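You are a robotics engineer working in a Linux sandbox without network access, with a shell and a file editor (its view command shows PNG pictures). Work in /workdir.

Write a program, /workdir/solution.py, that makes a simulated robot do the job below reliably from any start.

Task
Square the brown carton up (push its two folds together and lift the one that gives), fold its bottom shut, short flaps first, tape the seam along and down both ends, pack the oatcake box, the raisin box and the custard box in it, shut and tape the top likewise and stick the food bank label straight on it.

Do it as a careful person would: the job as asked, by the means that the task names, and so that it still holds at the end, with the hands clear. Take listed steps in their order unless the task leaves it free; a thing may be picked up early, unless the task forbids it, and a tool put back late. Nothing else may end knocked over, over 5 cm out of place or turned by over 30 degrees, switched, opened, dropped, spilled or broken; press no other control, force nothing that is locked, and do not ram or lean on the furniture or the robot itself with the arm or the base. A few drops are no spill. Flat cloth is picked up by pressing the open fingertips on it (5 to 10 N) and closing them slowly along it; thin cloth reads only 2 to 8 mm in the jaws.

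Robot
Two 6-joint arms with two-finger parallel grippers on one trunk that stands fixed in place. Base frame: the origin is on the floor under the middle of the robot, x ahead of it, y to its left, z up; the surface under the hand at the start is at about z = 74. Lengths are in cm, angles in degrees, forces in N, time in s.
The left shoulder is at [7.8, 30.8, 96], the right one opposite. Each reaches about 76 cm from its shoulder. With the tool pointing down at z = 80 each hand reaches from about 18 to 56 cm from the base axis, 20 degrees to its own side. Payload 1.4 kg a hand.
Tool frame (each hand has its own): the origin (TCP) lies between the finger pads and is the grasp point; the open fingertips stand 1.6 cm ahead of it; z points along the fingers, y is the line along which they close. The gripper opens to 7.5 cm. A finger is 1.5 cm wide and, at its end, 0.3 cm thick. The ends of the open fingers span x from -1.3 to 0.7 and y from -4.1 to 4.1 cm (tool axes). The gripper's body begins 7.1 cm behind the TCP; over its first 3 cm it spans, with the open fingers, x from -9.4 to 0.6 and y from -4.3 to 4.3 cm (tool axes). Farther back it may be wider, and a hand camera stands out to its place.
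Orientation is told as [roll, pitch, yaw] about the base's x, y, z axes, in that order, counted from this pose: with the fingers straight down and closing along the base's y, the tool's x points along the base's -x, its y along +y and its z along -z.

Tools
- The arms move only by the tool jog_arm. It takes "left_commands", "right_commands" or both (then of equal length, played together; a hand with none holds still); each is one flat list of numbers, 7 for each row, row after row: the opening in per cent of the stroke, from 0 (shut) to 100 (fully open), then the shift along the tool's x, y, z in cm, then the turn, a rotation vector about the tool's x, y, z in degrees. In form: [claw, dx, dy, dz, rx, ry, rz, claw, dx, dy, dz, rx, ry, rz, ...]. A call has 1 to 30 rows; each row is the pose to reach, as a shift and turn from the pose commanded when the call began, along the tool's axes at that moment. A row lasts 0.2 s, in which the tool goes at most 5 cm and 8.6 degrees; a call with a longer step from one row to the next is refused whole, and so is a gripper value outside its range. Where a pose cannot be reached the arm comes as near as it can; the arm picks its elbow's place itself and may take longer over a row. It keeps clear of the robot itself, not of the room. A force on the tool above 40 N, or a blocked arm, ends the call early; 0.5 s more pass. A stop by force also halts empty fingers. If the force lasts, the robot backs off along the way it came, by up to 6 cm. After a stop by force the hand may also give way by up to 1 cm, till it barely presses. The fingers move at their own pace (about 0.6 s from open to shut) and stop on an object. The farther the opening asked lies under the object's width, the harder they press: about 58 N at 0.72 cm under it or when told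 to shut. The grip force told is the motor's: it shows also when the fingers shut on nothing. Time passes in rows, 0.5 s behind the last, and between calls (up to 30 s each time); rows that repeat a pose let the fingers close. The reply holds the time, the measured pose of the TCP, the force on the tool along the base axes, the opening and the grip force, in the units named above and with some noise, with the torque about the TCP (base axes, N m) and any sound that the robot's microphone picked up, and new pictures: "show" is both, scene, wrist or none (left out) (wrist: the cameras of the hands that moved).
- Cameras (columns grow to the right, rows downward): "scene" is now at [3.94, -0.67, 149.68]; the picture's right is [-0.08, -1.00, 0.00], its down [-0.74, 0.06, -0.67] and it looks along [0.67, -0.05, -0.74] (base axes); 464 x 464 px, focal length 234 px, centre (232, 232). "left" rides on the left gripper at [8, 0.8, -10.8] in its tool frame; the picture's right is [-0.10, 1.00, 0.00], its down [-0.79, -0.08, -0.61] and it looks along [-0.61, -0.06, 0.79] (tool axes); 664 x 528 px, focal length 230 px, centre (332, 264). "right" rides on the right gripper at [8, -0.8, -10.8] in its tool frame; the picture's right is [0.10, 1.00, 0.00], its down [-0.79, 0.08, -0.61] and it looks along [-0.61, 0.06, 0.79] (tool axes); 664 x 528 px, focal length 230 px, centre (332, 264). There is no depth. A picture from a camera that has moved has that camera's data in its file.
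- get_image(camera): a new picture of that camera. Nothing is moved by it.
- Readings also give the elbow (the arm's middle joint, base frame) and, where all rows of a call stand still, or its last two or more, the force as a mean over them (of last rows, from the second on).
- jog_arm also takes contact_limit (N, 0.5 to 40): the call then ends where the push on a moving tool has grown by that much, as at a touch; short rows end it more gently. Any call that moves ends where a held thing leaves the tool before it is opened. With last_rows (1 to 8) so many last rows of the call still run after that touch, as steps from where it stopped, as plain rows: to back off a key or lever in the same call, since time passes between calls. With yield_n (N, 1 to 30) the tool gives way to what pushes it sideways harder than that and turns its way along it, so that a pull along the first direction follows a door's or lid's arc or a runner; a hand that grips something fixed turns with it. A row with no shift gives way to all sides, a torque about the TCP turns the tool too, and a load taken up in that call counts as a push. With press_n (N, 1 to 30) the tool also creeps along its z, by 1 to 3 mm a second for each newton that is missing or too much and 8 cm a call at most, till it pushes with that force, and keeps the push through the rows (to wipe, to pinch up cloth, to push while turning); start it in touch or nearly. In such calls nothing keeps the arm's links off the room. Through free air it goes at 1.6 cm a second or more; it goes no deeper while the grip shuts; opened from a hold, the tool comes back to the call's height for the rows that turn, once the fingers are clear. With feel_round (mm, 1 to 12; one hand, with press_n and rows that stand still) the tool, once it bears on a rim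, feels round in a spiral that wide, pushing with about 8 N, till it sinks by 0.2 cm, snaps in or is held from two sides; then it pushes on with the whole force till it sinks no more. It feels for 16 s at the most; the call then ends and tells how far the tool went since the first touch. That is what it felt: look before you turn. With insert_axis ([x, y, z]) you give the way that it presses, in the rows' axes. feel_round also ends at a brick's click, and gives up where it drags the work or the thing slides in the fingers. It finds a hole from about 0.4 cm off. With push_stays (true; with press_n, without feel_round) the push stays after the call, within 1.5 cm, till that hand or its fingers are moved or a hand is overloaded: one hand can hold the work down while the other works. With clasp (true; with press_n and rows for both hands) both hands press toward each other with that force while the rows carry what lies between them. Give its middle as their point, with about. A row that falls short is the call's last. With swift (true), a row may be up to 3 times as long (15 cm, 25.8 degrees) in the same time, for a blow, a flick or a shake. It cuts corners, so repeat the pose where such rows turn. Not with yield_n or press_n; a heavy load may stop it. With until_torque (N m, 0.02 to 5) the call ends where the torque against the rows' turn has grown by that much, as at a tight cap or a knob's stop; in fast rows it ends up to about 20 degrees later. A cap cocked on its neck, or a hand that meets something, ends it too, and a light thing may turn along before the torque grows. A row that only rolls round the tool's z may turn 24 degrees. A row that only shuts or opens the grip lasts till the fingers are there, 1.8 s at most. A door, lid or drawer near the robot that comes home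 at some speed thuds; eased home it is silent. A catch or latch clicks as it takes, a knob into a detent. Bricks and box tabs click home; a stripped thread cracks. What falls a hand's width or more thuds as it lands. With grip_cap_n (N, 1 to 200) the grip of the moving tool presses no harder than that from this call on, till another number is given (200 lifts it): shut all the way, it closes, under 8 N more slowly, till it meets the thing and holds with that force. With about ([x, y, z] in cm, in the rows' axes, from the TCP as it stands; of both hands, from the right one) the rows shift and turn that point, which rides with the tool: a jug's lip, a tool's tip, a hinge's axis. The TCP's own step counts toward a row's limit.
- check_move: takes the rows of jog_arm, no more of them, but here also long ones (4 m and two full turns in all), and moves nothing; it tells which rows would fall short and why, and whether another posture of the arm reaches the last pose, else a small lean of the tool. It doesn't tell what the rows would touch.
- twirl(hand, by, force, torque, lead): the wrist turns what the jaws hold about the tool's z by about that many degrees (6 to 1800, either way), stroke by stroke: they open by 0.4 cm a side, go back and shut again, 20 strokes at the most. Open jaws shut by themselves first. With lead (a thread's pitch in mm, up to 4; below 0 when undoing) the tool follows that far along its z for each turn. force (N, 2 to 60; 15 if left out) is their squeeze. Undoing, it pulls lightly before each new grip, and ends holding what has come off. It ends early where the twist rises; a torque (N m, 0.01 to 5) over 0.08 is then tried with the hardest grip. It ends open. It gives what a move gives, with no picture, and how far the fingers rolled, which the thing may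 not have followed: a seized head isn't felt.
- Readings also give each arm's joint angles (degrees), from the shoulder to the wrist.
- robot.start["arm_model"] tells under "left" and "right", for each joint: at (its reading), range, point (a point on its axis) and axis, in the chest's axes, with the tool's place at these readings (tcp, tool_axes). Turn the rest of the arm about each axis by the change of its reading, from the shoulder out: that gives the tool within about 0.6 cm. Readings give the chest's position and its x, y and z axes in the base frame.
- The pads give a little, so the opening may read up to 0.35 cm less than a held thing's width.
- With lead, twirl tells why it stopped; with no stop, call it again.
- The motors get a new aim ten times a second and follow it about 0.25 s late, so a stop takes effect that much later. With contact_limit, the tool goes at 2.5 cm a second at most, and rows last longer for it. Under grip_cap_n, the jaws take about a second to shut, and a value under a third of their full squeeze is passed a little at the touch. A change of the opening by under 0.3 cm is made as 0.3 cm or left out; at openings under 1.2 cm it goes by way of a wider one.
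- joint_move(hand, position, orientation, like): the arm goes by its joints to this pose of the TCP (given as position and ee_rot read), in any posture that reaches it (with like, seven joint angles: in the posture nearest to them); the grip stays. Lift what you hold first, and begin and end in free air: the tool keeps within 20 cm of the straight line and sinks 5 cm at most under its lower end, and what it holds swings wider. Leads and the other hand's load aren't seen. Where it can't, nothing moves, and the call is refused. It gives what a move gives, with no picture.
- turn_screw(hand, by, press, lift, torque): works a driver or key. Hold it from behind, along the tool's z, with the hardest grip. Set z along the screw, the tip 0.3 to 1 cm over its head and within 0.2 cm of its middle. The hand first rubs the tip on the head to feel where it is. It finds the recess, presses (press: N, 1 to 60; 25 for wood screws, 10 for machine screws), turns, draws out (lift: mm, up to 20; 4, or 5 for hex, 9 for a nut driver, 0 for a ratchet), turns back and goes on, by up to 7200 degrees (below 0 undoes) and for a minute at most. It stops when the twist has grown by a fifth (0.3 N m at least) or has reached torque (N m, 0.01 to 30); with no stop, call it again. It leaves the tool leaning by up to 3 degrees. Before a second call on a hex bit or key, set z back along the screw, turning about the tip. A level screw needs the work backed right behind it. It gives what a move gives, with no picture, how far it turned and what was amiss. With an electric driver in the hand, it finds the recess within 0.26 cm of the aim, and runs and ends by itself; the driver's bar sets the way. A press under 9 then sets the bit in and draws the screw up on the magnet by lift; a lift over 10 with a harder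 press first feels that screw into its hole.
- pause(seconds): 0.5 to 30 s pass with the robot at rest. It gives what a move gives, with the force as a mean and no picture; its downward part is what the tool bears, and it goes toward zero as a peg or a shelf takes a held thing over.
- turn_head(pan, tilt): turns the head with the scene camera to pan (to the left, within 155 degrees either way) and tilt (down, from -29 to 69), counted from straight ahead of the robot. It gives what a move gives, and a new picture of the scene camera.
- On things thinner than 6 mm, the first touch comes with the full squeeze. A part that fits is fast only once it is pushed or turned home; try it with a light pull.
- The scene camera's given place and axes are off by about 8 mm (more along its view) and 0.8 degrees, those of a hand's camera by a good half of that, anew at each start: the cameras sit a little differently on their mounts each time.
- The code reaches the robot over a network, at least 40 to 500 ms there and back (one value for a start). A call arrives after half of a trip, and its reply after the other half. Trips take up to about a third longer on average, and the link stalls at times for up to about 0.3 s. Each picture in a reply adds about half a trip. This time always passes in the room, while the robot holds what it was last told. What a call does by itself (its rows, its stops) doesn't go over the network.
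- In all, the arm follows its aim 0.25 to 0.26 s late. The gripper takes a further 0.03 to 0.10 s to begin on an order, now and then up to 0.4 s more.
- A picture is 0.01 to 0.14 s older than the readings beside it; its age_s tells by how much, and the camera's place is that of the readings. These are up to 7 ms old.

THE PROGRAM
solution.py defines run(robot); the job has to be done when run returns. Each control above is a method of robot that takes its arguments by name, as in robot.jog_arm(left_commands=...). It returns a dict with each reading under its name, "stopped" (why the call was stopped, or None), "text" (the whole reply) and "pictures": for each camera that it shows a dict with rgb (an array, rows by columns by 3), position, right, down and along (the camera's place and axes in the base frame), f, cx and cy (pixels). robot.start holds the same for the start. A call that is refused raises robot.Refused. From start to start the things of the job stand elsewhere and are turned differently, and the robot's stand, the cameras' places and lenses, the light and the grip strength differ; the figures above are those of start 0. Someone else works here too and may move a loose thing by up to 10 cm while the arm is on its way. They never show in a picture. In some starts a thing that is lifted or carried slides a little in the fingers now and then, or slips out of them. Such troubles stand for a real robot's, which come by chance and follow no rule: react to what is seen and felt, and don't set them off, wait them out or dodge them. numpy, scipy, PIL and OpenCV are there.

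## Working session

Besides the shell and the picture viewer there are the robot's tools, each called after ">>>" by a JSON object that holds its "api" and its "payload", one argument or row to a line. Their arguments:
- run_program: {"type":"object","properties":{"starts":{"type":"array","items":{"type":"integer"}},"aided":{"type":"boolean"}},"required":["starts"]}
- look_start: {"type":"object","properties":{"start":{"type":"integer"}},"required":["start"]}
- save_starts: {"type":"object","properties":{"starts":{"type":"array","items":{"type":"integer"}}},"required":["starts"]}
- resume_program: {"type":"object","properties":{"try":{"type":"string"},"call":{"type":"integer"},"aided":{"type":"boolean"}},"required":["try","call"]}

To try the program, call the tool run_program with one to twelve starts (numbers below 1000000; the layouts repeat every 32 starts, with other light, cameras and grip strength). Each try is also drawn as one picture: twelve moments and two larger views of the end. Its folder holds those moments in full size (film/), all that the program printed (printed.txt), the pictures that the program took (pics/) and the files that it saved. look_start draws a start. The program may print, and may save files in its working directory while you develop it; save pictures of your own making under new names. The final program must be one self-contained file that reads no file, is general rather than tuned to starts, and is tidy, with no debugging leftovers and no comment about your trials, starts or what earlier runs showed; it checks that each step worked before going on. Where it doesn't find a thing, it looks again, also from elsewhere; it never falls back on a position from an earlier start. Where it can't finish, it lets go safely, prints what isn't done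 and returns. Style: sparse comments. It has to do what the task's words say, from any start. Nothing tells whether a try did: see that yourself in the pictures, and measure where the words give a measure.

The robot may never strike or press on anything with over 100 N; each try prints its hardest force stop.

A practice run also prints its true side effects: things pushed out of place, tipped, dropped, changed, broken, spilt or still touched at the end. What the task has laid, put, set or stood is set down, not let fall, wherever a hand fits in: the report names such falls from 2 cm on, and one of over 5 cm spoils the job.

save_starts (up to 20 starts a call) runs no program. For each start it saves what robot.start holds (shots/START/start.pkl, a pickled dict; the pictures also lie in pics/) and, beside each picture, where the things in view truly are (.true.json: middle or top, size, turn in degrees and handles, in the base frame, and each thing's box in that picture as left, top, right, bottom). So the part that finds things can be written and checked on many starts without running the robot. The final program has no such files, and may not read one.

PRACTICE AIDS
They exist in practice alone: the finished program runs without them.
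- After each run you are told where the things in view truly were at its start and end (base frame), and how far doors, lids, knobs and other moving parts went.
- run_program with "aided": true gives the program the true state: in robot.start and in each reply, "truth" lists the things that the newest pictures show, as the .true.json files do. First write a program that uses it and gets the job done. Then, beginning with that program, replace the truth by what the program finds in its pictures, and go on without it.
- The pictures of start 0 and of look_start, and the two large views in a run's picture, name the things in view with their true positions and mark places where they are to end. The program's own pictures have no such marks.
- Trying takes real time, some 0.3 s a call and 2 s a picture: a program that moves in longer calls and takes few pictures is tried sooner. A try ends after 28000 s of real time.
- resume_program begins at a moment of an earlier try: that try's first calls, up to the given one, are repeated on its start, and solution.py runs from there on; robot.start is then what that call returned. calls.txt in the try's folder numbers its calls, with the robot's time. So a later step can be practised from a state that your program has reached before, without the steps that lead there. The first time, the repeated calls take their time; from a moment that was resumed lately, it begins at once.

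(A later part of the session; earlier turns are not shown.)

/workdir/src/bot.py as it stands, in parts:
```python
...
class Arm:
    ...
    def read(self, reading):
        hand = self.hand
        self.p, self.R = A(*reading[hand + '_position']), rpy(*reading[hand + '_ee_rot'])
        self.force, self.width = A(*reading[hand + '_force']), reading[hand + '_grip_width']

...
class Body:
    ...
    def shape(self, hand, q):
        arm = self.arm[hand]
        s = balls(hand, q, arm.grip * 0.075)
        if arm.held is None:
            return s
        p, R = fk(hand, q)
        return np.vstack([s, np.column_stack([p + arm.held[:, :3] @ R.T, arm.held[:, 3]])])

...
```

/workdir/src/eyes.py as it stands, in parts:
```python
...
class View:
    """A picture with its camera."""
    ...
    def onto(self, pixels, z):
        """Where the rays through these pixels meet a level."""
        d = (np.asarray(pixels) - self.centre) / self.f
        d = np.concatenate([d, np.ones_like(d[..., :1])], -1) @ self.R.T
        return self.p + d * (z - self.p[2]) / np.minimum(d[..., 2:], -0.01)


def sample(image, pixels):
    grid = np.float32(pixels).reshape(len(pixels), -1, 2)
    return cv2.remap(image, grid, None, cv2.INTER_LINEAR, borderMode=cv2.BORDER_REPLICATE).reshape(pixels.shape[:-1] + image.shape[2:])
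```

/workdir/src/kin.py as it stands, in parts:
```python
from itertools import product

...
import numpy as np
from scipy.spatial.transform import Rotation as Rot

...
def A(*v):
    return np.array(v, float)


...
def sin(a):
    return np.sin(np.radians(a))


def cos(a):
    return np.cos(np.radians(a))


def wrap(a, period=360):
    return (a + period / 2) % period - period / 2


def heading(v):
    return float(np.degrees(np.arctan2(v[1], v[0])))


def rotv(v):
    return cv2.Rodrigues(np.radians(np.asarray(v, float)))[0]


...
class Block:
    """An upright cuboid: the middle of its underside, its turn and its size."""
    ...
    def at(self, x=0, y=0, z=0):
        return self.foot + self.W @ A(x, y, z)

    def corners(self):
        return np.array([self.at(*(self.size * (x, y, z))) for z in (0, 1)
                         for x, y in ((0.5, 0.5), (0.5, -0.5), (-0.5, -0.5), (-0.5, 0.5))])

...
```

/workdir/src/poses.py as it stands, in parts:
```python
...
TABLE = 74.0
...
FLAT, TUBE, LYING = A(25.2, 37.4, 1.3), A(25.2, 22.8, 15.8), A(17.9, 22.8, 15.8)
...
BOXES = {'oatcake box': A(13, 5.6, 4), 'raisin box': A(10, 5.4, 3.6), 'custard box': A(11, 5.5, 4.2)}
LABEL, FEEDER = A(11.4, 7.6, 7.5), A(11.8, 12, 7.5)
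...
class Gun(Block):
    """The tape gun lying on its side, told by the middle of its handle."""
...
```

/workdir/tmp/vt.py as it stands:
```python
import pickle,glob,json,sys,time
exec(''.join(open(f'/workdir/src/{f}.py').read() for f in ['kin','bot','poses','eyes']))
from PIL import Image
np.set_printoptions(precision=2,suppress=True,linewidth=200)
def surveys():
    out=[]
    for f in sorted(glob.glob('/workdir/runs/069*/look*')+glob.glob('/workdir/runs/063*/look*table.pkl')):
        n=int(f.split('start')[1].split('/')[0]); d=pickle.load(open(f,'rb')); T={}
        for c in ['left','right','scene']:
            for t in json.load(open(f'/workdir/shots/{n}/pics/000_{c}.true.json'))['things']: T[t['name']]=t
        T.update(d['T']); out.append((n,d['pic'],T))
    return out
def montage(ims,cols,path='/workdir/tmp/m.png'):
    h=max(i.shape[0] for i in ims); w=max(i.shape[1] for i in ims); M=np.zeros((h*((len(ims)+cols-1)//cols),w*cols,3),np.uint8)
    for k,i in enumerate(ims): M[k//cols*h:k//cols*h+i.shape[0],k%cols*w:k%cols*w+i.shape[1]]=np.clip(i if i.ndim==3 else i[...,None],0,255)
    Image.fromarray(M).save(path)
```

```bash
cd /workdir && cat >> src/eyes.py <<'E'


def grid(xs, ys, z):
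    return np.stack(np.meshgrid(xs, ys, [z], indexing='ij'), -1)[:, :, 0]


def find_mount(picture):
    """How the scene camera sits off its given pose, from the edges of the robot's own dark base plate."""
    front, back, side, level = PLATE_EDGES
    edges = [(A(front, y, level), X) for y in np.arange(-38, 39, 1.5)]
    edges += [(A(back, s * y, level), -X) for y in np.arange(14, 39, 1.0) for s in (1, -1)]
    edges += [(A(x, s * side, level), Y * s) for x in np.r_[-5.5:-0.5:0.4, 13.5:15.2:0.4] for s in (1, -1)]
    points, outward = np.array(edges).transpose(1, 0, 2)
    mount, t = np.zeros(6), np.linspace(-1, 1, 81)
    for reach in (3.5, 1.6, 1.2):
        view = View(picture, mount)
        pixels = view.pixels(points[:, None] + outward[:, None] * t[:, None] * reach)
        grey = sample(view.rgb.mean(2), pixels)
        dark, light = np.median(grey[:, :15], 1), np.percentile(grey[:, -25:], 60, 1)
        k = (grey > (dark + light)[:, None] / 2).argmax(1)
        good = (light > dark * 1.5) & (dark < np.median(dark) * 1.4) & (k > 5)
        found = pixels[np.arange(len(k)), k][good]

        def misfit(m):
            off = ((View(picture, m).onto(found, level) - points[good]) * outward[good]).sum(1)
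            return np.r_[off / 0.15, m / A(0.7, 0.7, 1.2, 0.7, 0.7, 0.7)]

        mount = least_squares(misfit, mount, loss='soft_l1', diff_step=1e-3, x_scale=1).x
    return mount


def balance(view):
    """The picture divided by the table's own shade, which may drift across it."""
    h, w = view.rgb.shape[:2]
    pixels = view.pixels(grid(np.arange(22, 78, 1.5), np.arange(-70, 46, 1.5), TABLE)).reshape(-1, 2)
    pixels = pixels[((pixels > 0) & (pixels < (w - 1, h - 1))).all(1)]
    colour = np.log(sample(cv2.blur(view.rgb, (3, 3)), pixels) + 1)
    low, high = pixels.min(0), pixels.max(0)

    def terms(p):
        u, v = np.moveaxis((np.clip(p, low, high) - low) / (high - low) - 0.5, -1, 0)
        return np.stack([u * 0 + 1, u, v, u * u, u * v, v * v], -1)

    shade = np.median(colour[colour.mean(1) > np.percentile(colour.mean(1), 55)], 0)
    for limit in (0.2, 0.12, 0.07, 0.05):
        off = colour - shade
        good = (np.abs(off.mean(1)) < limit * 1.5) & (np.ptp(off, axis=1) < limit * 0.7)
        M = terms(pixels)[good]
        k = np.linalg.solve(M.T @ M + np.diag([0, 1, 1, 2, 2, 2]) * 0.3, M.T @ colour[good])
        shade = terms(pixels) @ k
    return view.rgb / np.float32(np.exp(terms(np.stack(np.meshgrid(np.arange(w), np.arange(h)), -1)) @ k))
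E
sed -i 's/^from scipy.spatial.transform import Rotation as Rot/from scipy.optimize import least_squares\nfrom scipy.spatial.transform import Rotation as Rot/' src/kin.py
sed -i 's/^# -* vision$/&\n\nPLATE_EDGES = 16.2, -7.2, 42.8, 87\n/' src/eyes.py
cat > tmp/t1.py <<'E'
exec(open('/workdir/tmp/vt.py').read())
ms=[];ims=[];C={}
for n,p,T in surveys():
    m=find_mount(p); ms.append(m); v=View(p,m); N=balance(v)
    G=grid(np.arange(85,10,-.3),np.arange(60,-75,-.3),74); ims.append(sample(N,v.pixels(G))*200)
    def col(k,P): C.setdefault(k,[]).append(np.median(sample(N,v.pixels(np.array(P).reshape(-1,3))),0))
    for k in BOXES:
        t=T[k]; b=Block((*t['centre'][:2],74),t['yaw'],BOXES[k]); col(k,[b.at(x,y,b.size[2]) for x in np.linspace(-4,4,9) for y in (-2,-1,0,1,2)])
    t=T.get('brown carton back wall'); col('card',[A(*t['centre'])+A(x,y,0) for x in (-2,0,2) for y in (-2,0,2)])
    t=T.get('red tape gun')
    if t:
        g=Gun((*t['handles'][0][:2],74),t['yaw']+10); col('handle',[g.at(x,0,4) for x in (-2,0,2)]); col('hub',[g.at(12+x,1,5.8) for x in (-1,0,1)]); col('roll',[g.at(12,1+4.6*s,5.8) for s in (-1,1)])
    t=T['food bank label']; b=Block((*t['centre'][:2],74),t['yaw']+90,LABEL); col('label',[b.at(x,y,7.5) for x in (-4,-2,0) for y in (-3,3)]); col('feeder',[b.at(x,y,7.5) for x in (0,2,4) for y in (-5,5)])
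    col('floor',[A(-12,y,87) for y in np.arange(15,40,.5)])
print(np.array(ms)); print(np.mean(ms,0),np.std(ms,0))
for k,c in C.items():
    c=np.array(c); ch=c/c.sum(1,keepdims=True); print(k,c.min(0),c.max(0),'|',ch.min(0),ch.max(0))
montage(ims,4)
E
python3 tmp/t1.py
```

```text
[[ 0.17 -2.99  0.35 -3.19  0.4   0.29]
 [ 0.14 -2.57 -0.2  -2.39  0.23 -0.15]
 [ 0.42 -1.92  1.88 -0.64 -0.04 -0.26]
 [ 0.13 -2.6   1.08 -2.2   0.43  0.36]
 [ 0.34 -5.78  2.64 -6.63 -0.11 -1.48]
 [-0.38 -1.87  1.86 -1.81  0.38 -0.64]
 [-0.45 -1.98  2.87 -2.43  0.41 -0.55]
 [ 0.46 -2.91  2.02 -2.93 -0.02  0.52]
 [ 0.2  -3.4   1.31 -3.07 -0.45  0.38]
 [ 0.01 -1.7  -1.06 -1.24  0.02 -0.12]
 [ 0.07 -1.9   1.1  -0.57  0.41 -0.39]
 [ 0.08 -3.09  1.   -2.78  0.66 -0.08]]
[ 0.1  -2.73  1.24 -2.49  0.19 -0.18] [0.27 1.07 1.09 1.51 0.3  0.53]
oatcake box [0.53 0.56 0.69] [0.86 0.92 1.02] | [0.29 0.32 0.34] [0.33 0.33 0.4 ]
raisin box [0.89 0.79 0.3 ] [1.17 1.04 0.97] | [0.35 0.33 0.14] [0.46 0.4  0.32]
custard box [0.89 0.67 0.78] [1.06 0.98 0.99] | [0.34 0.27 0.33] [0.4  0.33 0.34]
card [0.73 0.6  0.46] [0.81 0.66 0.53] | [0.4  0.33 0.26] [0.41 0.34 0.26]
handle [0.63 0.25 0.26] [1.08 1.09 1.08] | [0.33 0.22 0.23] [0.55 0.33 0.34]
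hub [0.81 0.38 0.35] [0.96 0.6  0.52] | [0.46 0.25 0.23] [0.53 0.32 0.26]
roll [0.83 0.59 0.41] [1.02 0.79 0.78] | [0.39 0.3  0.22] [0.46 0.32 0.3 ]
label [0.6  0.61 0.62] [1.39 1.42 1.51] | [0.31 0.33 0.34] [0.33 0.34 0.35]
feeder [0.3  0.32 0.35] [1.01 1.01 1.  ] | [0.3  0.33 0.33] [0.33 0.34 0.37]
floor [0.73 0.82 0.79] [1.06 1.09 1.08] | [0.31 0.34 0.33] [0.33 0.35 0.34]
```

View /workdir/tmp/m.png

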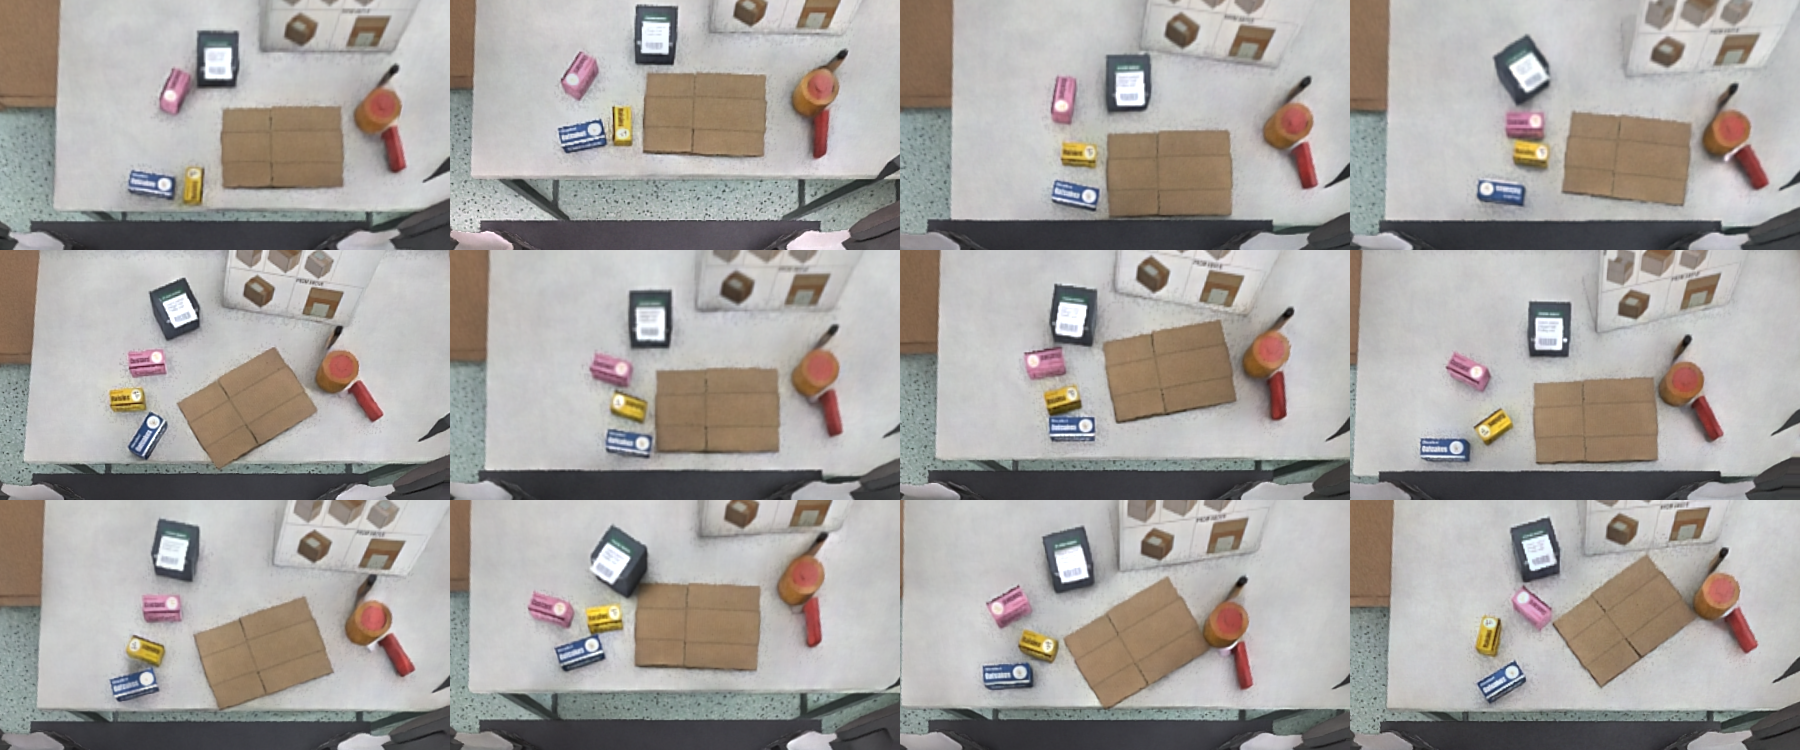

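```bash
cd /workdir && cat > tmp/t2.py <<'E'
exec(open('/workdir/tmp/vt.py').read())
S=surveys()
def mean(g):
    global PLATE_EDGES; PLATE_EDGES=(*g,87); return np.array([find_mount(p) for n,p,T in S])
g=A(16.2,-6,42.3)
for it in range(3):
    m0=mean(g).mean(0); J=np.array([(mean(g+d*.15).mean(0)-m0)/.15 for d in np.eye(3)]).T
    g=g-np.linalg.lstsq(J,m0,rcond=None)[0]; print(g,m0)
M=mean(g); print(M, M.mean(0), M.std(0))
E
python3 tmp/t2.py
```

```text
[15.78 -6.22 42.63] [ 1.07 -3.24  3.32 -3.07 -0.54  0.03]
[15.01 -8.32 46.56] [ 3.75 -1.23  2.5  -1.33 -2.16  0.69]
[16.05 -7.75 46.85] [-1.34  0.72  0.98 -0.48  0.23 -0.17]
[[-0.36  0.17 -1.19 -0.35  0.48  0.26]
 [-0.    0.08 -1.12 -0.2  -0.01  0.02]
 [-0.   -0.4   1.17  0.59 -0.1  -0.23]
 [-2.69 -0.08  0.01 -0.    0.39  0.43]
 [-0.69  0.39 -0.4  -0.66 -0.11 -1.45]
 [-0.    0.13  0.88 -0.07  0.43 -0.64]
 [-4.63  0.19  1.91 -0.52  0.42 -0.51]
 [-0.01  0.15  0.55 -0.11 -0.08  0.55]
 [-0.03 -0.03 -0.2  -0.02 -0.45  0.35]
 [-0.   -0.09 -1.68 -0.02  0.04 -0.13]
 [ 0.66 -0.49  0.64  0.46  0.71 -0.53]
 [-0.16 -0.03 -0.41 -0.03  0.74 -0.08]] [-0.66 -0.    0.02 -0.08  0.21 -0.16] [1.43 0.24 1.02 0.34 0.36 0.54]
```

```bash
cd /workdir && cat > tmp/t1.py <<'E'
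exec(open('/workdir/tmp/vt.py').read())
ims=[];res=[]
for n,p,T in surveys():
    v=View(p); xs=np.arange(22,-14,-.1); ys=np.arange(52,-52,-.1); im=sample(v.rgb,v.pixels(grid(xs,ys,87))); g=im.mean(2); d=np.median(g[100:250,300:450])
    m=g<d*1.7; cols=np.r_[170:330,710:870]; rows=(xs<-2)&(xs>-5)
    f=m[:,cols].mean(1)>.75; s=m[rows].mean(0)>.7; s2=m[(xs>13)&(xs<14.5)].mean(0)>.7
    res.append([xs[f].max(),xs[f].min(),ys[s].max(),ys[s].min()]); ims.append(cv2.resize(im,None,fx=.8,fy=.8))
print(np.array(res),np.mean(res,0),np.std(res,0)); montage(ims[:4],2)
E
python3 tmp/t1.py
```

```text
[[ 16.4  -6.3  42.2 -41.2]
 [ 16.4  -6.8  42.1 -41.1]
 [ 14.7  -9.1  43.6 -42.7]
 [ 15.6  -7.4  42.9 -41.8]
 [ 16.4  -5.8  43.4 -40.9]
 [ 15.6  -7.7  43.6 -42.5]
 [ 16.2  -7.7  44.3 -43.2]
 [ 15.9  -7.4  42.9 -42.7]
 [ 15.9  -7.5  41.6 -43. ]
 [ 16.   -6.8  41.4 -41.2]
 [ 14.6  -8.9  43.6 -41.8]
 [ 16.   -7.3  43.3 -41. ]] [ 15.81  -7.39  42.91 -41.93] [0.58 0.91 0.86 0.82]
```

View /workdir/tmp/m.png

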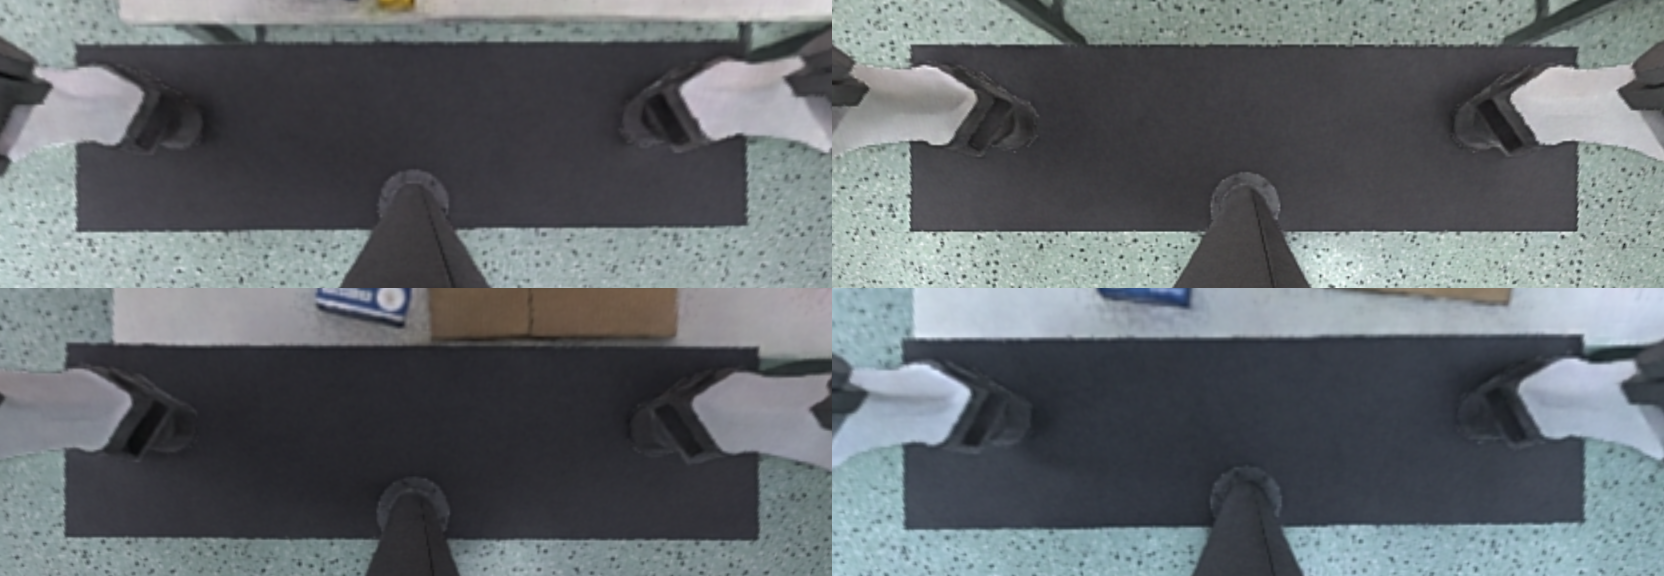

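```bash
cd /workdir && sed -i 's/^PLATE_EDGES = .*/PLATE_EDGES = 16, -8, 44, 85/; s/, diff_step=1e-3, x_scale=1//' src/eyes.py && python3 - <<'E'
s=open('/workdir/src/eyes.py').read()
s=s.replace("np.r_[-5.5:-0.5:0.4, 13.5:15.2:0.4]","np.r_[-5.5:-0.5:0.3]")
s+='''

def ramp(v, low, high):
    return np.clip((v - low) / (high - low), 0, 1)


def colours(shade):
    """How much each pixel looks like each of the job's materials, from 0 to 1."""
    r, g, b = np.moveaxis(shade, -1, 0)
    total = r + g + b + 0.25
    red, yellow = (r - g) / total, (g - b) / total
    warm = ramp(red + yellow, 0.02, 0.115) * ramp(yellow - 0.25 * red, -0.01, 0.015)
    raisin = ramp(yellow - red, 0.04, 0.1)
    return {'oatcake box': ramp(-red - yellow, 0.03, 0.11),
            'raisin box': raisin,
            'custard box': ramp(red, 0.02, 0.07) * ramp(-yellow - 0.1 * red, -0.005, 0.012),
            'red': ramp(red - yellow, 0.07, 0.16) * ramp(yellow + 0.12 * red, -0.005, 0.012),
            'card': warm * (1 - raisin),
            'tape': ramp(red + yellow, 0.165, 0.235) * ramp(yellow, 0.05, 0.08) * (1 - raisin),
            'dark': ramp(total, 2.7, 1.7) * ramp(np.abs(red) + np.abs(yellow), 0.09, 0.05),
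            'table': ramp(total, 2.5, 2.9) * ramp(np.abs(red) + np.abs(yellow), 0.04, 0.025) * ramp(red, -0.02, -0.008)}


def blobs(mask, join=1):
    """The pixels of each patch in a mask, largest first."""
    solid = np.uint8(mask > 0.5)
    count, labels = cv2.connectedComponents(cv2.dilate(solid, np.ones((join, join), np.uint8)))
    return sorted((np.argwhere((labels == i) & (solid > 0))[:, ::-1] for i in range(1, count)), key=len, reverse=True)


def paint(shape, outlines, zoom=1):
    canvas = np.zeros(shape[:2], np.uint8)
    for pixels in outlines:
        points = np.int32(np.clip((np.asarray(pixels) + 0.5) * zoom - 0.5, -9e3, 9e3) * 16)
        cv2.fillConvexPoly(canvas, cv2.convexHull(points), 1, shift=4)
    return canvas


def match(view, mask, model, starts, steps, seen=None):
    """Moves a model of convex solids until its outline fits a mask; returns its numbers and the share that fits."""
    pixels = np.vstack([view.pixels(solid) for start in starts for solid in model(*start)])
    margin = max(np.ptp(pixels, axis=0).max() * 0.3, 8)
    low = np.int32(np.clip(pixels.min(0) - margin, 0, A(*mask.shape[::-1]) - 2))
    high = np.int32(np.maximum(pixels.max(0) + margin, low + 2))
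    window = np.s_[low[1]:high[1], low[0]:high[0]]
    zoom = int(np.clip(380 / (high - low).max(), 1, 6))
    gain = (2 * mask[window] - 1) * (1 if seen is None else seen[window])
    gain = cv2.resize(np.float32(gain), None, fx=zoom, fy=zoom)

    def cover(numbers):
        return paint(gain.shape, [view.pixels(solid) - low for solid in model(*numbers)], zoom)

    def score(numbers):
        canvas = cover(numbers)
        return cv2.mean(gain, canvas)[0] * cv2.countNonZero(canvas)

    def climb(numbers, sizes):
        best = score(numbers)
        for size in sizes:
            for _ in range(12):
                moves = [numbers + s * size * step for step in np.diag(steps) for s in (1, -1)]
                moves += [(a + b) - numbers for a, b in combinations(sorted(moves, key=score)[-3:], 2)]
                top, move = max(((score(m), m) for m in moves), key=lambda m: m[0])
                if top <= best:
                    break
                best, numbers = top, move
        return best, numbers

    rough = sorted((A(*start) for start in starts), key=score)[-3:]
    numbers = climb(max((climb(start, (1, 0.5)) for start in rough), key=lambda m: m[0])[1], (0.25, 0.12, 0.06))[1]
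    inside = gain[cover(numbers) > 0]
    return numbers, (inside.sum() / max(np.abs(inside).sum(), 1) + 1) / 2


def filled(mask, pixels):
    """A patch with its print and its holes filled in."""
    hull = paint(mask.shape, [pixels])
    return np.maximum(mask * cv2.dilate(hull, np.ones((3, 3), np.uint8)), cv2.erode(hull, np.ones((3, 3), np.uint8)))


def cuboid(size):
    return lambda x, y, yaw: [Block((x, y, TABLE), yaw, size).corners()]


def red_parts(x, y, yaw):
    gun = Gun((x, y, TABLE), yaw)
    hub = [gun.at(HUB[0] + HUB[2] * cos(a), HUB[1] + HUB[2] * sin(a), 5.6) for a in range(0, 360, 30)]
    return [hub, Block(gun.at(HANDLE[0], 0, 1.7), yaw, (HANDLE[1], HANDLE[2], 2.4)).corners()]


class Sight:
    """What one picture shows of the job's things."""

    def __init__(self, view, arms=None):
        self.view, self.shade = view, balance(view)
        self.mask = colours(self.shade)
        self.seen = np.ones(view.rgb.shape[:2], np.uint8)
        for *centre, radius in [] if arms is None else arms:
            depth = (A(*centre) - view.p) @ view.R[:, 2]
            if depth > radius:
                cv2.circle(self.seen, tuple(map(int, view.pixels(A(*centre)))), int(view.f * (radius + 1) / depth + 1), 0, -1)

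    def patches(self, kind, region, least, join=1):
        """Patches of a material over a part of the table, at least so many square cm large."""
        area = paint(self.seen.shape, [self.view.pixels(region.corners())])
        found = blobs(self.mask[kind] * area * self.seen, join)
        depths = [(self.view.onto(p.mean(0), TABLE + 3) - self.view.p) @ self.view.R[:, 2] for p in found]
        return [p for p, depth in zip(found, depths) if len(p) * (depth / self.view.f) ** 2 > least]

    def table(self):
        """The table's front and left edge."""
        xs, ys = np.arange(45, 15, -0.25), np.arange(-55, 75, 0.25)
        front = sample(self.mask['table'], self.view.pixels(grid(xs, ys[ys < 44], TABLE)))
        front = np.percentile(cv2.blur(front, (40, 3)), 85, axis=1) > 0.8
        edge = xs[np.argmin(front)] + 0.6
        side = sample(self.mask['table'], self.view.pixels(grid(np.arange(edge + 3, edge + 45), ys[ys > 38], TABLE)))
        return edge, ys[ys > 38][np.argmin(side.mean(0) > 0.35)] - 0.3

    def box(self, name, region):
        for pixels in self.patches(name, region, 10, 6 if self.view.rgb.shape[1] < 500 else 20)[:2]:
            x, y, _ = self.view.onto(pixels.mean(0), TABLE + 2.5)
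            starts = [(x, y, yaw) for yaw in range(0, 180, 15)]
            (x, y, yaw), fit = match(self.view, filled(self.mask[name], pixels), cuboid(BOXES[name]), starts, (0.6, 0.6, 8), self.seen)
            if fit > 0.8:
                return Block((x, y, TABLE), wrap(yaw, 180), BOXES[name])
        return None

    def gun(self, region):
        places = [self.view.onto(p.mean(0), TABLE + 4.5) for p in self.patches('red', region, 6)[:3]]
        starts = [(*a[:2], heading(b - a)) for a, b in permutations(places, 2)]
        starts += [(*(a - rotv(Z * yaw) @ X * 6)[:2], yaw) for a in places for yaw in range(-180, 180, 20)]
        if starts:
            (x, y, yaw), fit = match(self.view, self.mask['red'], red_parts, starts, (1, 1, 5), self.seen)
            if fit > 0.75:
                return Gun((x, y, TABLE), wrap(yaw))
        return None

    def feeder(self, region):
        for pixels in self.patches('dark', region, 50)[:3]:
            x, y, _ = self.view.onto(pixels.mean(0), TABLE + 4)
            mask = filled(self.mask['dark'], pixels)
            (x, y, yaw), fit = match(self.view, mask, cuboid(FEEDER), [(x, y, a) for a in range(-45, 45, 15)], (1, 1, 8), self.seen)
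            if fit > 0.85:
                return Block((x, y, TABLE), wrap(yaw, 90), FEEDER)
        return None

    def card(self, model, starts, steps, gun):
        """Fits a shape of the carton, leaving out what the gun's roll covers."""
        seen = self.seen
        if gun:
            seen = seen * (1 - paint(seen.shape, [self.view.pixels(Block(gun.at(12, 1), gun.yaw, (11, 11, 5.8)).corners())]))
        holes = cv2.morphologyEx(self.mask['card'], cv2.MORPH_CLOSE, np.ones((5, 5), np.uint8))
        return match(self.view, holes, model, starts, steps, seen)

    def flat(self, region, gun):
        for pixels in self.patches('card', region, 350)[:1]:
            x, y, _ = self.view.onto(np.median(pixels, 0), TABLE)
            (x, y, yaw), fit = self.card(cuboid(FLAT), [(x, y, a) for a in range(-75, 76, 15)], (1.5, 1.5, 6), gun)
            if fit > 0.93:
                return Block((x, y, TABLE), yaw, FLAT)
        return None
'''
s=s.replace("PLATE_EDGES = 16, -8, 44, 85\n","PLATE_EDGES = 16, -8, 44, 85\nHUB, HANDLE = (12, 1, 3.8), (0, 11, 3)\n")
open('/workdir/src/eyes.py','w').write(s)
E
sed -i 's/^from itertools import product/from itertools import combinations, permutations, product/' src/kin.py
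cat > tmp/t1.py <<'E'
exec(open('/workdir/tmp/vt.py').read())
E_={};ims=[];ms=[]
def err(k,b,t,yaw,per,off=(0,0)):
    if not t: return
    e=[np.nan]*3 if b is None else [*(b.at(*off)[:2]-t[:2]),wrap(b.yaw-yaw,per)]; E_.setdefault(k,[]).append(e)
for n,p,T in surveys():
    t0=time.time(); m=find_mount(p); ms.append(m); v=View(p,m); s=Sight(v); edge,side=s.table()
    R=Block((edge+25,side-63,74),0,(50,126,5)); out=[]
    for k in BOXES: b=s.box(k,R); err(k,b,T[k]['centre'],T[k]['yaw'],180); out+=[b.corners()] if b else []
    g=s.gun(R); t=T.get('red tape gun'); out+=red_parts(*g.foot[:2],g.yaw) if g else []
    if t: err('gun',g,t['handles'][0],t['yaw']+10,360)
    f=s.feeder(R); t=T['food bank label']; err('feeder',f,t['centre'],t['yaw']+90,90,(-2.6,0)); out+=[f.corners()] if f else []
    f=s.flat(R,g); t=T.get('brown carton'); out+=[f.corners()] if f else []
    if t: err('flat',f,t['centre'],t['yaw']+90,180,(0,7.55))
    print(n,m,round(edge,1),round(side,1),round(time.time()-t0,1))
    M=s.mask; im=np.stack([M['red']+.6*M['card']+M['raisin box']+M['custard box'],M['raisin box']+.4*M['card']+M['dark']*.6,M['oatcake box']+M['custard box']],-1)*255+M['table'][...,None]*50
    if len(sys.argv)>1: im=s.shade*200
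    c=np.int32(v.pixels(A(50,-10,74))); lo=np.maximum(c-(150,75),0); im=np.ascontiguousarray(cv2.resize(np.clip(im,0,255)[lo[1]:lo[1]+150,lo[0]:lo[0]+300],None,fx=3,fy=3))
    for o in out: cv2.polylines(im,[cv2.convexHull(np.int32((v.pixels(o)-lo+.5)*3))],True,(255,255,255) if len(sys.argv)<2 else (0,255,0),1)
    ims.append(im)
print(np.mean(ms,0),np.std(ms,0))
for k,e in E_.items(): e=np.array(e); print(k,np.nanmean(e,0),np.nanstd(e,0),np.nanmax(np.abs(e),0),np.isnan(e[:,0]).sum())
montage([ims[i] for i in (0,1,3,8,9,11)],2)
E
python3 tmp/t1.py
```

```text
14 [ 0.13 -4.8   1.7  -5.57  0.46  0.27] 21.6 42.0 0.3
16 [ 0.09 -6.01  2.11 -6.42  0.24 -0.16] 30.8 50.4 0.3
17 [ 0.32 -5.13  4.15 -4.6   0.03 -0.29] 18.4 42.7 0.3
18 [ 0.16 -5.5   3.16 -5.76  0.46  0.39] 18.4 47.0 0.3
19 [ 0.28 -5.46  2.82 -6.78 -0.07 -1.49] 21.6 51.2 0.3
2 [-0.51 -4.95  4.05 -5.63  0.44 -0.68] 18.4 47.2 0.4
22 [-0.39 -4.98  5.07 -6.23  0.38 -0.54] 21.6 46.7 0.3
25 [ 0.59 -5.32  3.84 -6.02 -0.04  0.56] 18.4 56.2 0.3
28 [ 0.22 -5.61  3.01 -5.91 -0.43  0.4 ] 21.6 46.7 0.3
5 [-0.01 -5.68  1.47 -5.78  0.02 -0.12] 26.6 51.2 0.3
8 [-0.16 -5.69  3.71 -5.11  0.53 -0.48] 21.6 56.2 0.3
9 [ 0.19 -5.51  2.76 -5.81  0.63 -0.07] 21.6 46.4 0.3
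[ 0.08 -5.39  3.15 -5.8   0.22 -0.18] [0.29 0.34 1.02 0.55 0.3  0.55]
oatcake box [-2.04 -0.82 -0.46] [0.59 0.5  1.19] [3.71 1.8  2.44] 0
raisin box [-2.77 -0.81  0.07] [0.48 0.53 2.82] [3.51 1.69 4.52] 5
custard box [-4.39 -1.23  0.2 ] [0.86 0.61 1.89] [6.57 2.2  3.96] 0
gun [-2.24  3.33  0.69] [0.47 0.59 0.91] [3.17 4.26 2.66] 0
feeder [-28.88 -62.54  -3.99] [11.67 28.31 26.9 ] [39.59 84.8  44.  ] 6
flat [nan nan nan] [nan nan nan] [nan nan nan] 11/workdir/tmp/t1.py:22: RuntimeWarning: Mean of empty slice
  for k,e in E_.items(): e=np.array(e); print(k,np.nanmean(e,0),np.nanstd(e,0),np.nanmax(np.abs(e),0),np.isnan(e[:,0]).sum())
numpy/lib/_nanfunctions_impl.py:2015: RuntimeWarning: Degrees of freedom <= 0 for slice.
  var = nanvar(a, axis=axis, dtype=dtype, out=out, ddof=ddof,
/workdir/tmp/t1.py:22: RuntimeWarning: All-NaN slice encountered
  for k,e in E_.items(): e=np.array(e); print(k,np.nanmean(e,0),np.nanstd(e,0),np.nanmax(np.abs(e),0),np.isnan(e[:,0]).sum())
```

View /workdir/tmp/m.png

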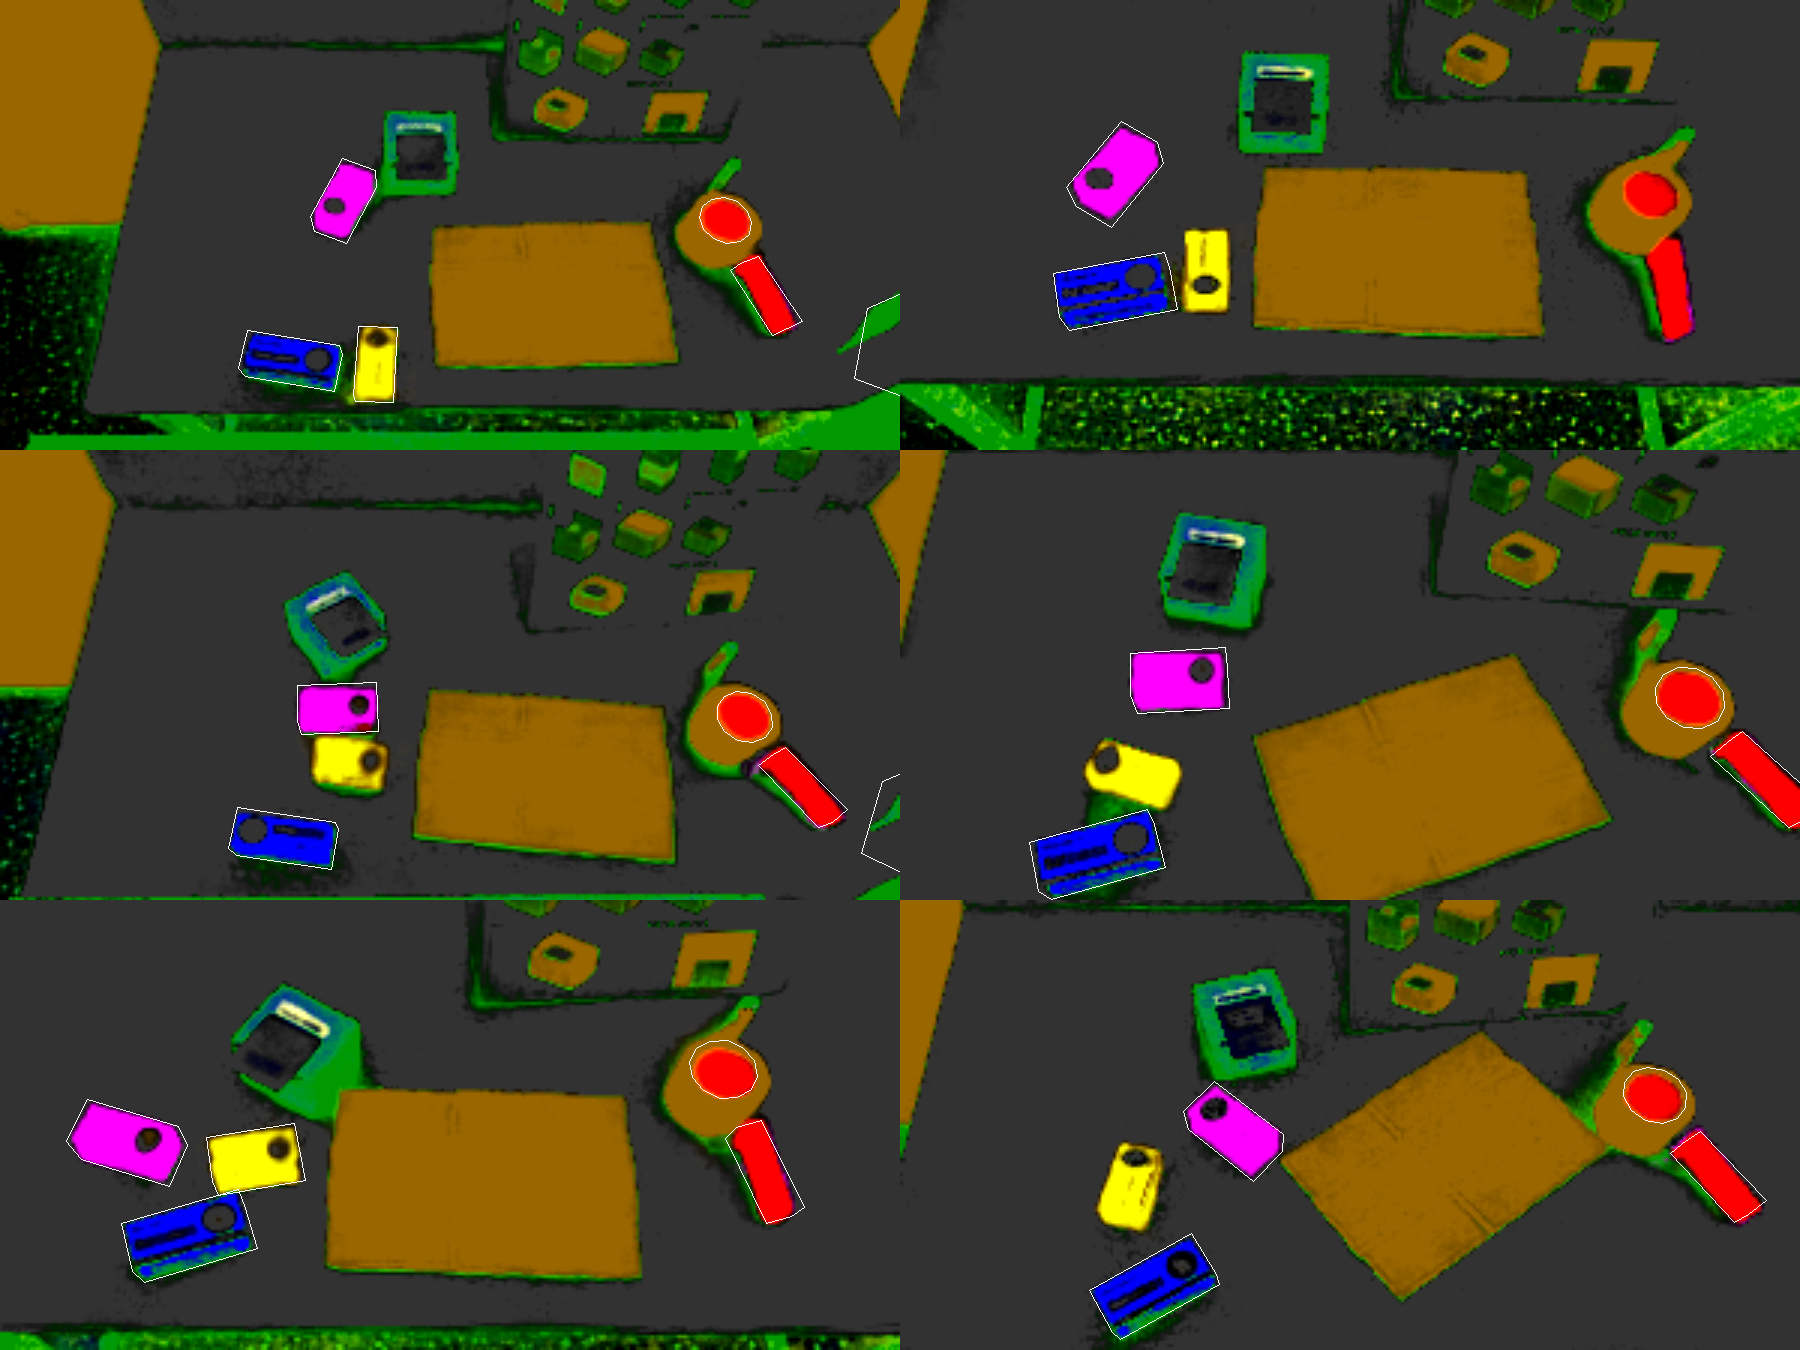

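```bash
cd /workdir && python3 - <<'E'
s=open('/workdir/src/eyes.py').read()
s=s.replace("np.r_[-5.5:-0.5:0.3]","np.r_[-6.5:0:0.4, 13.8:15.3:0.3]")
s=s.replace("""            return np.r_[off / 0.15, m / A(0.7, 0.7, 1.2, 0.7, 0.7, 0.7)]

        mount = least_squares(misfit, mount, loss='soft_l1').x""","""            return np.r_[off / (1 + np.abs(off) * 4) ** 0.5 / WT, m / A(0.5, 0.5, 1.2, 0.6, 0.6, 0.6)]

        mount = least_squares(misfit, mount).x
        RES[:] = [points[good], outward[good], ((View(picture, mount).onto(found, level) - points[good]) * outward[good]).sum(1)]""")
s=s.replace("HUB, HANDLE =","WT = 0.3; RES = []\nHUB, HANDLE =")
s=s.replace("raisin = ramp(yellow - red, 0.04, 0.1)","raisin = ramp(yellow - red, 0.04, 0.1) * ramp(yellow, 0.04, 0.09)")
s=s.replace("'oatcake box': ramp(-red - yellow, 0.03, 0.11)","'oatcake box': ramp(-red - yellow, 0.03, 0.11) * ramp(-yellow, 0.01, 0.04)")
s=s.replace("'dark': ramp(total, 2.7, 1.7) * ramp(np.abs(red) + np.abs(yellow), 0.09, 0.05)","'dark': ramp(total, 2.6, 1.5) * ramp(red + yellow, 0.04, 0.02)")
open('/workdir/src/eyes.py','w').write(s)
E
cat > tmp/t2.py <<'E'
exec(open('/workdir/tmp/vt.py').read())
S=surveys(); WT=3
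g=A(16.3,-7.8,44)
for it in range(3):
    PLATE_EDGES=(*g,85); r=[];ms=[]
    for n,p,T in S:
        ms.append(find_mount(p)); P,O,e=RES
        r.append([np.median(e[O[:,0]>0]),np.median(e[O[:,0]<0]),np.median(e[(O[:,1]!=0)&(P[:,0]<5)]),np.median(e[(O[:,1]!=0)&(P[:,0]>5)]),((O[:,1]!=0)&(P[:,0]>5)).sum()])
    r=np.array(r); print(g,r.mean(0),r.std(0),np.mean(ms,0),np.std(ms,0)); g=g+A(r[:,0].mean(),-r[:,1].mean(),r[:,2].mean())
E
python3 tmp/t2.py
```

```text
[16.3 -7.8 44. ] [ 0.25  0.22  0.05 -0.    6.42] [0.28 0.3  0.33 0.38 2.63] [ 0.04  0.02  0.14 -0.02  0.08 -0.01] [0.06 0.12 0.45 0.21 0.13 0.06]
[16.55 -8.02 44.05] [0.04 0.04 0.03 0.01 6.42] [0.27 0.26 0.33 0.36 2.69] [ 0.04  0.    0.02 -0.    0.1  -0.02] [0.06 0.12 0.5  0.22 0.14 0.08]
[16.59 -8.05 44.08] [0.   0.   0.04 0.01 6.25] [0.27 0.26 0.31 0.36 2.65] [ 0.04 -0.   -0.   -0.    0.1  -0.02] [0.06 0.12 0.49 0.22 0.14 0.08]
```

```bash
cd /workdir && sed -i 's/^PLATE_EDGES = .*/PLATE_EDGES = 16.6, -8.05, 44.1, 85/' src/eyes.py && sed -i 's/; WT=3/; WT=float(sys.argv[1])/; s/g=A(16.3,-7.8,44)/g=A(16.6,-8.05,44.1)/; s/range(3)/range(1)/' tmp/t2.py && for w in 1.5 0.8 0.4; do python3 tmp/t2.py $w; sed -i "s/^WT = [0-9.]*/WT = $w/" src/eyes.py; python3 tmp/t1.py 2>&1| tail -6; done
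```

```text
[16.6  -8.05 44.1 ] [ 0.   -0.03 -0.02  0.03  7.5 ] [0.08 0.1  0.09 0.15 2.06] [ 0.1  -0.   -0.08 -0.01  0.21 -0.11] [0.09 0.2  0.95 0.32 0.19 0.28]
oatcake box [ 0.28  0.08 -0.37] [0.23 0.11 0.94] [0.64 0.26 2.04] 1
raisin box [0.33 0.08 0.27] [0.27 0.21 1.82] [0.78 0.44 4.  ] 0
custard box [ 0.34  0.07 -0.24] [0.36 0.22 0.58] [0.84 0.5  1.  ] 0
gun [ 1.07  0.33 -2.68] [0.21 0.4  0.35] [1.56 0.92 3.14] 0
feeder [ 0.41  0.05 -0.68] [0.44 0.31 1.29] [1.14 0.55 3.  ] 3
flat [ 0.18 -0.04  0.51] [0.15 0.29 0.35] [0.41 0.62 1.14] 0
[16.6  -8.05 44.1 ] [-0.01 -0.01 -0.01  0.02  7.92] [0.03 0.02 0.02 0.08 1.75] [ 0.1  -0.   -0.09 -0.02  0.21 -0.15] [0.09 0.22 1.04 0.35 0.21 0.44]
oatcake box [ 0.24  0.08 -0.05] [0.16 0.07 0.87] [0.44 0.2  2.04] 1
raisin box [0.29 0.1  0.47] [0.22 0.15 1.8 ] [0.77 0.36 4.  ] 0
custard box [ 0.33  0.09 -0.09] [0.28 0.12 0.63] [0.87 0.31 1.  ] 0
gun [ 1.08  0.32 -2.46] [0.11 0.25 0.57] [1.36 0.72 3.3 ] 0
feeder [ 0.39  0.02 -0.32] [0.39 0.3  2.03] [0.75 0.65 3.96] 3
flat [ 0.12 -0.01  0.5 ] [0.15 0.16 0.45] [0.31 0.37 1.08] 0
[16.6  -8.05 44.1 ] [-0.01 -0.01 -0.    0.01  8.  ] [0.02 0.02 0.02 0.07 1.63] [ 0.09 -0.02 -0.09 -0.03  0.22 -0.17] [0.1  0.23 1.07 0.35 0.23 0.5 ]
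oatcake box [ 0.26  0.09 -0.26] [0.15 0.06 0.9 ] [0.46 0.18 2.52] 1
raisin box [0.28 0.1  0.51] [0.23 0.13 1.66] [0.77 0.34 4.  ] 0
custard box [ 0.32  0.09 -0.23] [0.25 0.1  0.62] [0.87 0.34 1.44] 0
gun [ 1.09  0.31 -2.36] [0.12 0.2  0.58] [1.27 0.63 3.08] 0
feeder [ 0.39  0.04 -0.72] [0.33 0.19 1.34] [0.7  0.31 3.  ] 3
flat [ 0.21 -0.07  0.4 ] [0.13 0.2  0.65] [0.44 0.42 1.14] 0
```

```bash
cd /workdir && sed -i 's/^PLATE_EDGES = .*/PLATE_EDGES = 16.35, -8.2, 44.1, 85/; s/^WT = [0-9.]*/WT = 0.6/' src/eyes.py && cat > tmp/t3.py <<'E'
exec(open('/workdir/tmp/vt.py').read())
H=[];B=[];F=[]
for n,p,T in surveys():
    v=View(p,find_mount(p)); s=Sight(v); t=T['red tape gun']; g=Gun((*t['handles'][0][:2],74),t['yaw']+10)
    H.append(match(v,s.mask['red'],lambda x,y,a,l,w:[Block(g.at(x,y,1.6),g.yaw+a,(l,w,2.6)).corners()],[(0,0,0,11,2.5)],(1,1,4,1,.5))[0])
    B.append(match(v,s.mask['red'],lambda x,y,r:[[g.at(x+r*cos(a),y+r*sin(a),5.6) for a in range(0,360,30)]],[(12,1,3.8)],(1,1,.5))[0])
    t=T['food bank label']; b=Block((*t['centre'][:2],74),t['yaw']+90,LABEL)
    white=ramp(s.shade.mean(2),.45,.95)
    F.append(match(v,white,lambda x,y,a,l,w:[Block(b.at(x,y,7.5),b.yaw+a,(l,w,0)).corners()],[(-1.2,0,0,8,7)],(.4,.4,4,.3,.3))[0])
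for R in (H,B,F): print(np.median(R,0),np.std(R,0))
print(np.array(F))
E
python3 tmp/t3.py; python3 tmp/t1.py x | tail -6; python3 - <<'E'
exec(open('/workdir/tmp/vt.py').read())
ims=[]
for n,p,T in surveys():
    v=View(p,find_mount(p)); s=Sight(v); c=np.int32(v.pixels(A(*T['food bank label']['centre'])))
    ims.append(cv2.resize(s.shade[c[1]-22:c[1]+28,c[0]-25:c[0]+25]*190,None,fx=5,fy=5,interpolation=cv2.INTER_CUBIC))
montage(ims,6)
E
```

```text
oatcake box [0.01 0.07 0.  ] [0.15 0.07 0.92] [0.3  0.17 1.56] 1
raisin box [0.01 0.06 0.09] [0.23 0.13 1.78] [0.5  0.27 4.  ] 0
custard box [ 0.    0.05 -0.11] [0.3  0.1  0.61] [0.65 0.26 1.  ] 0
gun [ 0.81  0.42 -2.36] [0.14 0.26 0.32] [1.03 0.8  2.72] 0
feeder [ 0.11  0.   -0.22] [0.33 0.27 1.58] [0.74 0.63 3.  ] 3
flat [-0.03 -0.04  0.34] [0.14 0.21 0.68] [0.32 0.38 1.5 ] 0Traceback (most recent call last):
  File "/workdir/tmp/t3.py", line 4, in <module>
    v=View(p,find_mount(p)); s=Sight(v); t=T['red tape gun']; g=Gun((*t['handles'][0][:2],74),t['yaw']+10)
                                           ~^^^^^^^^^^^^^^^^
KeyError: 'red tape gun'
```

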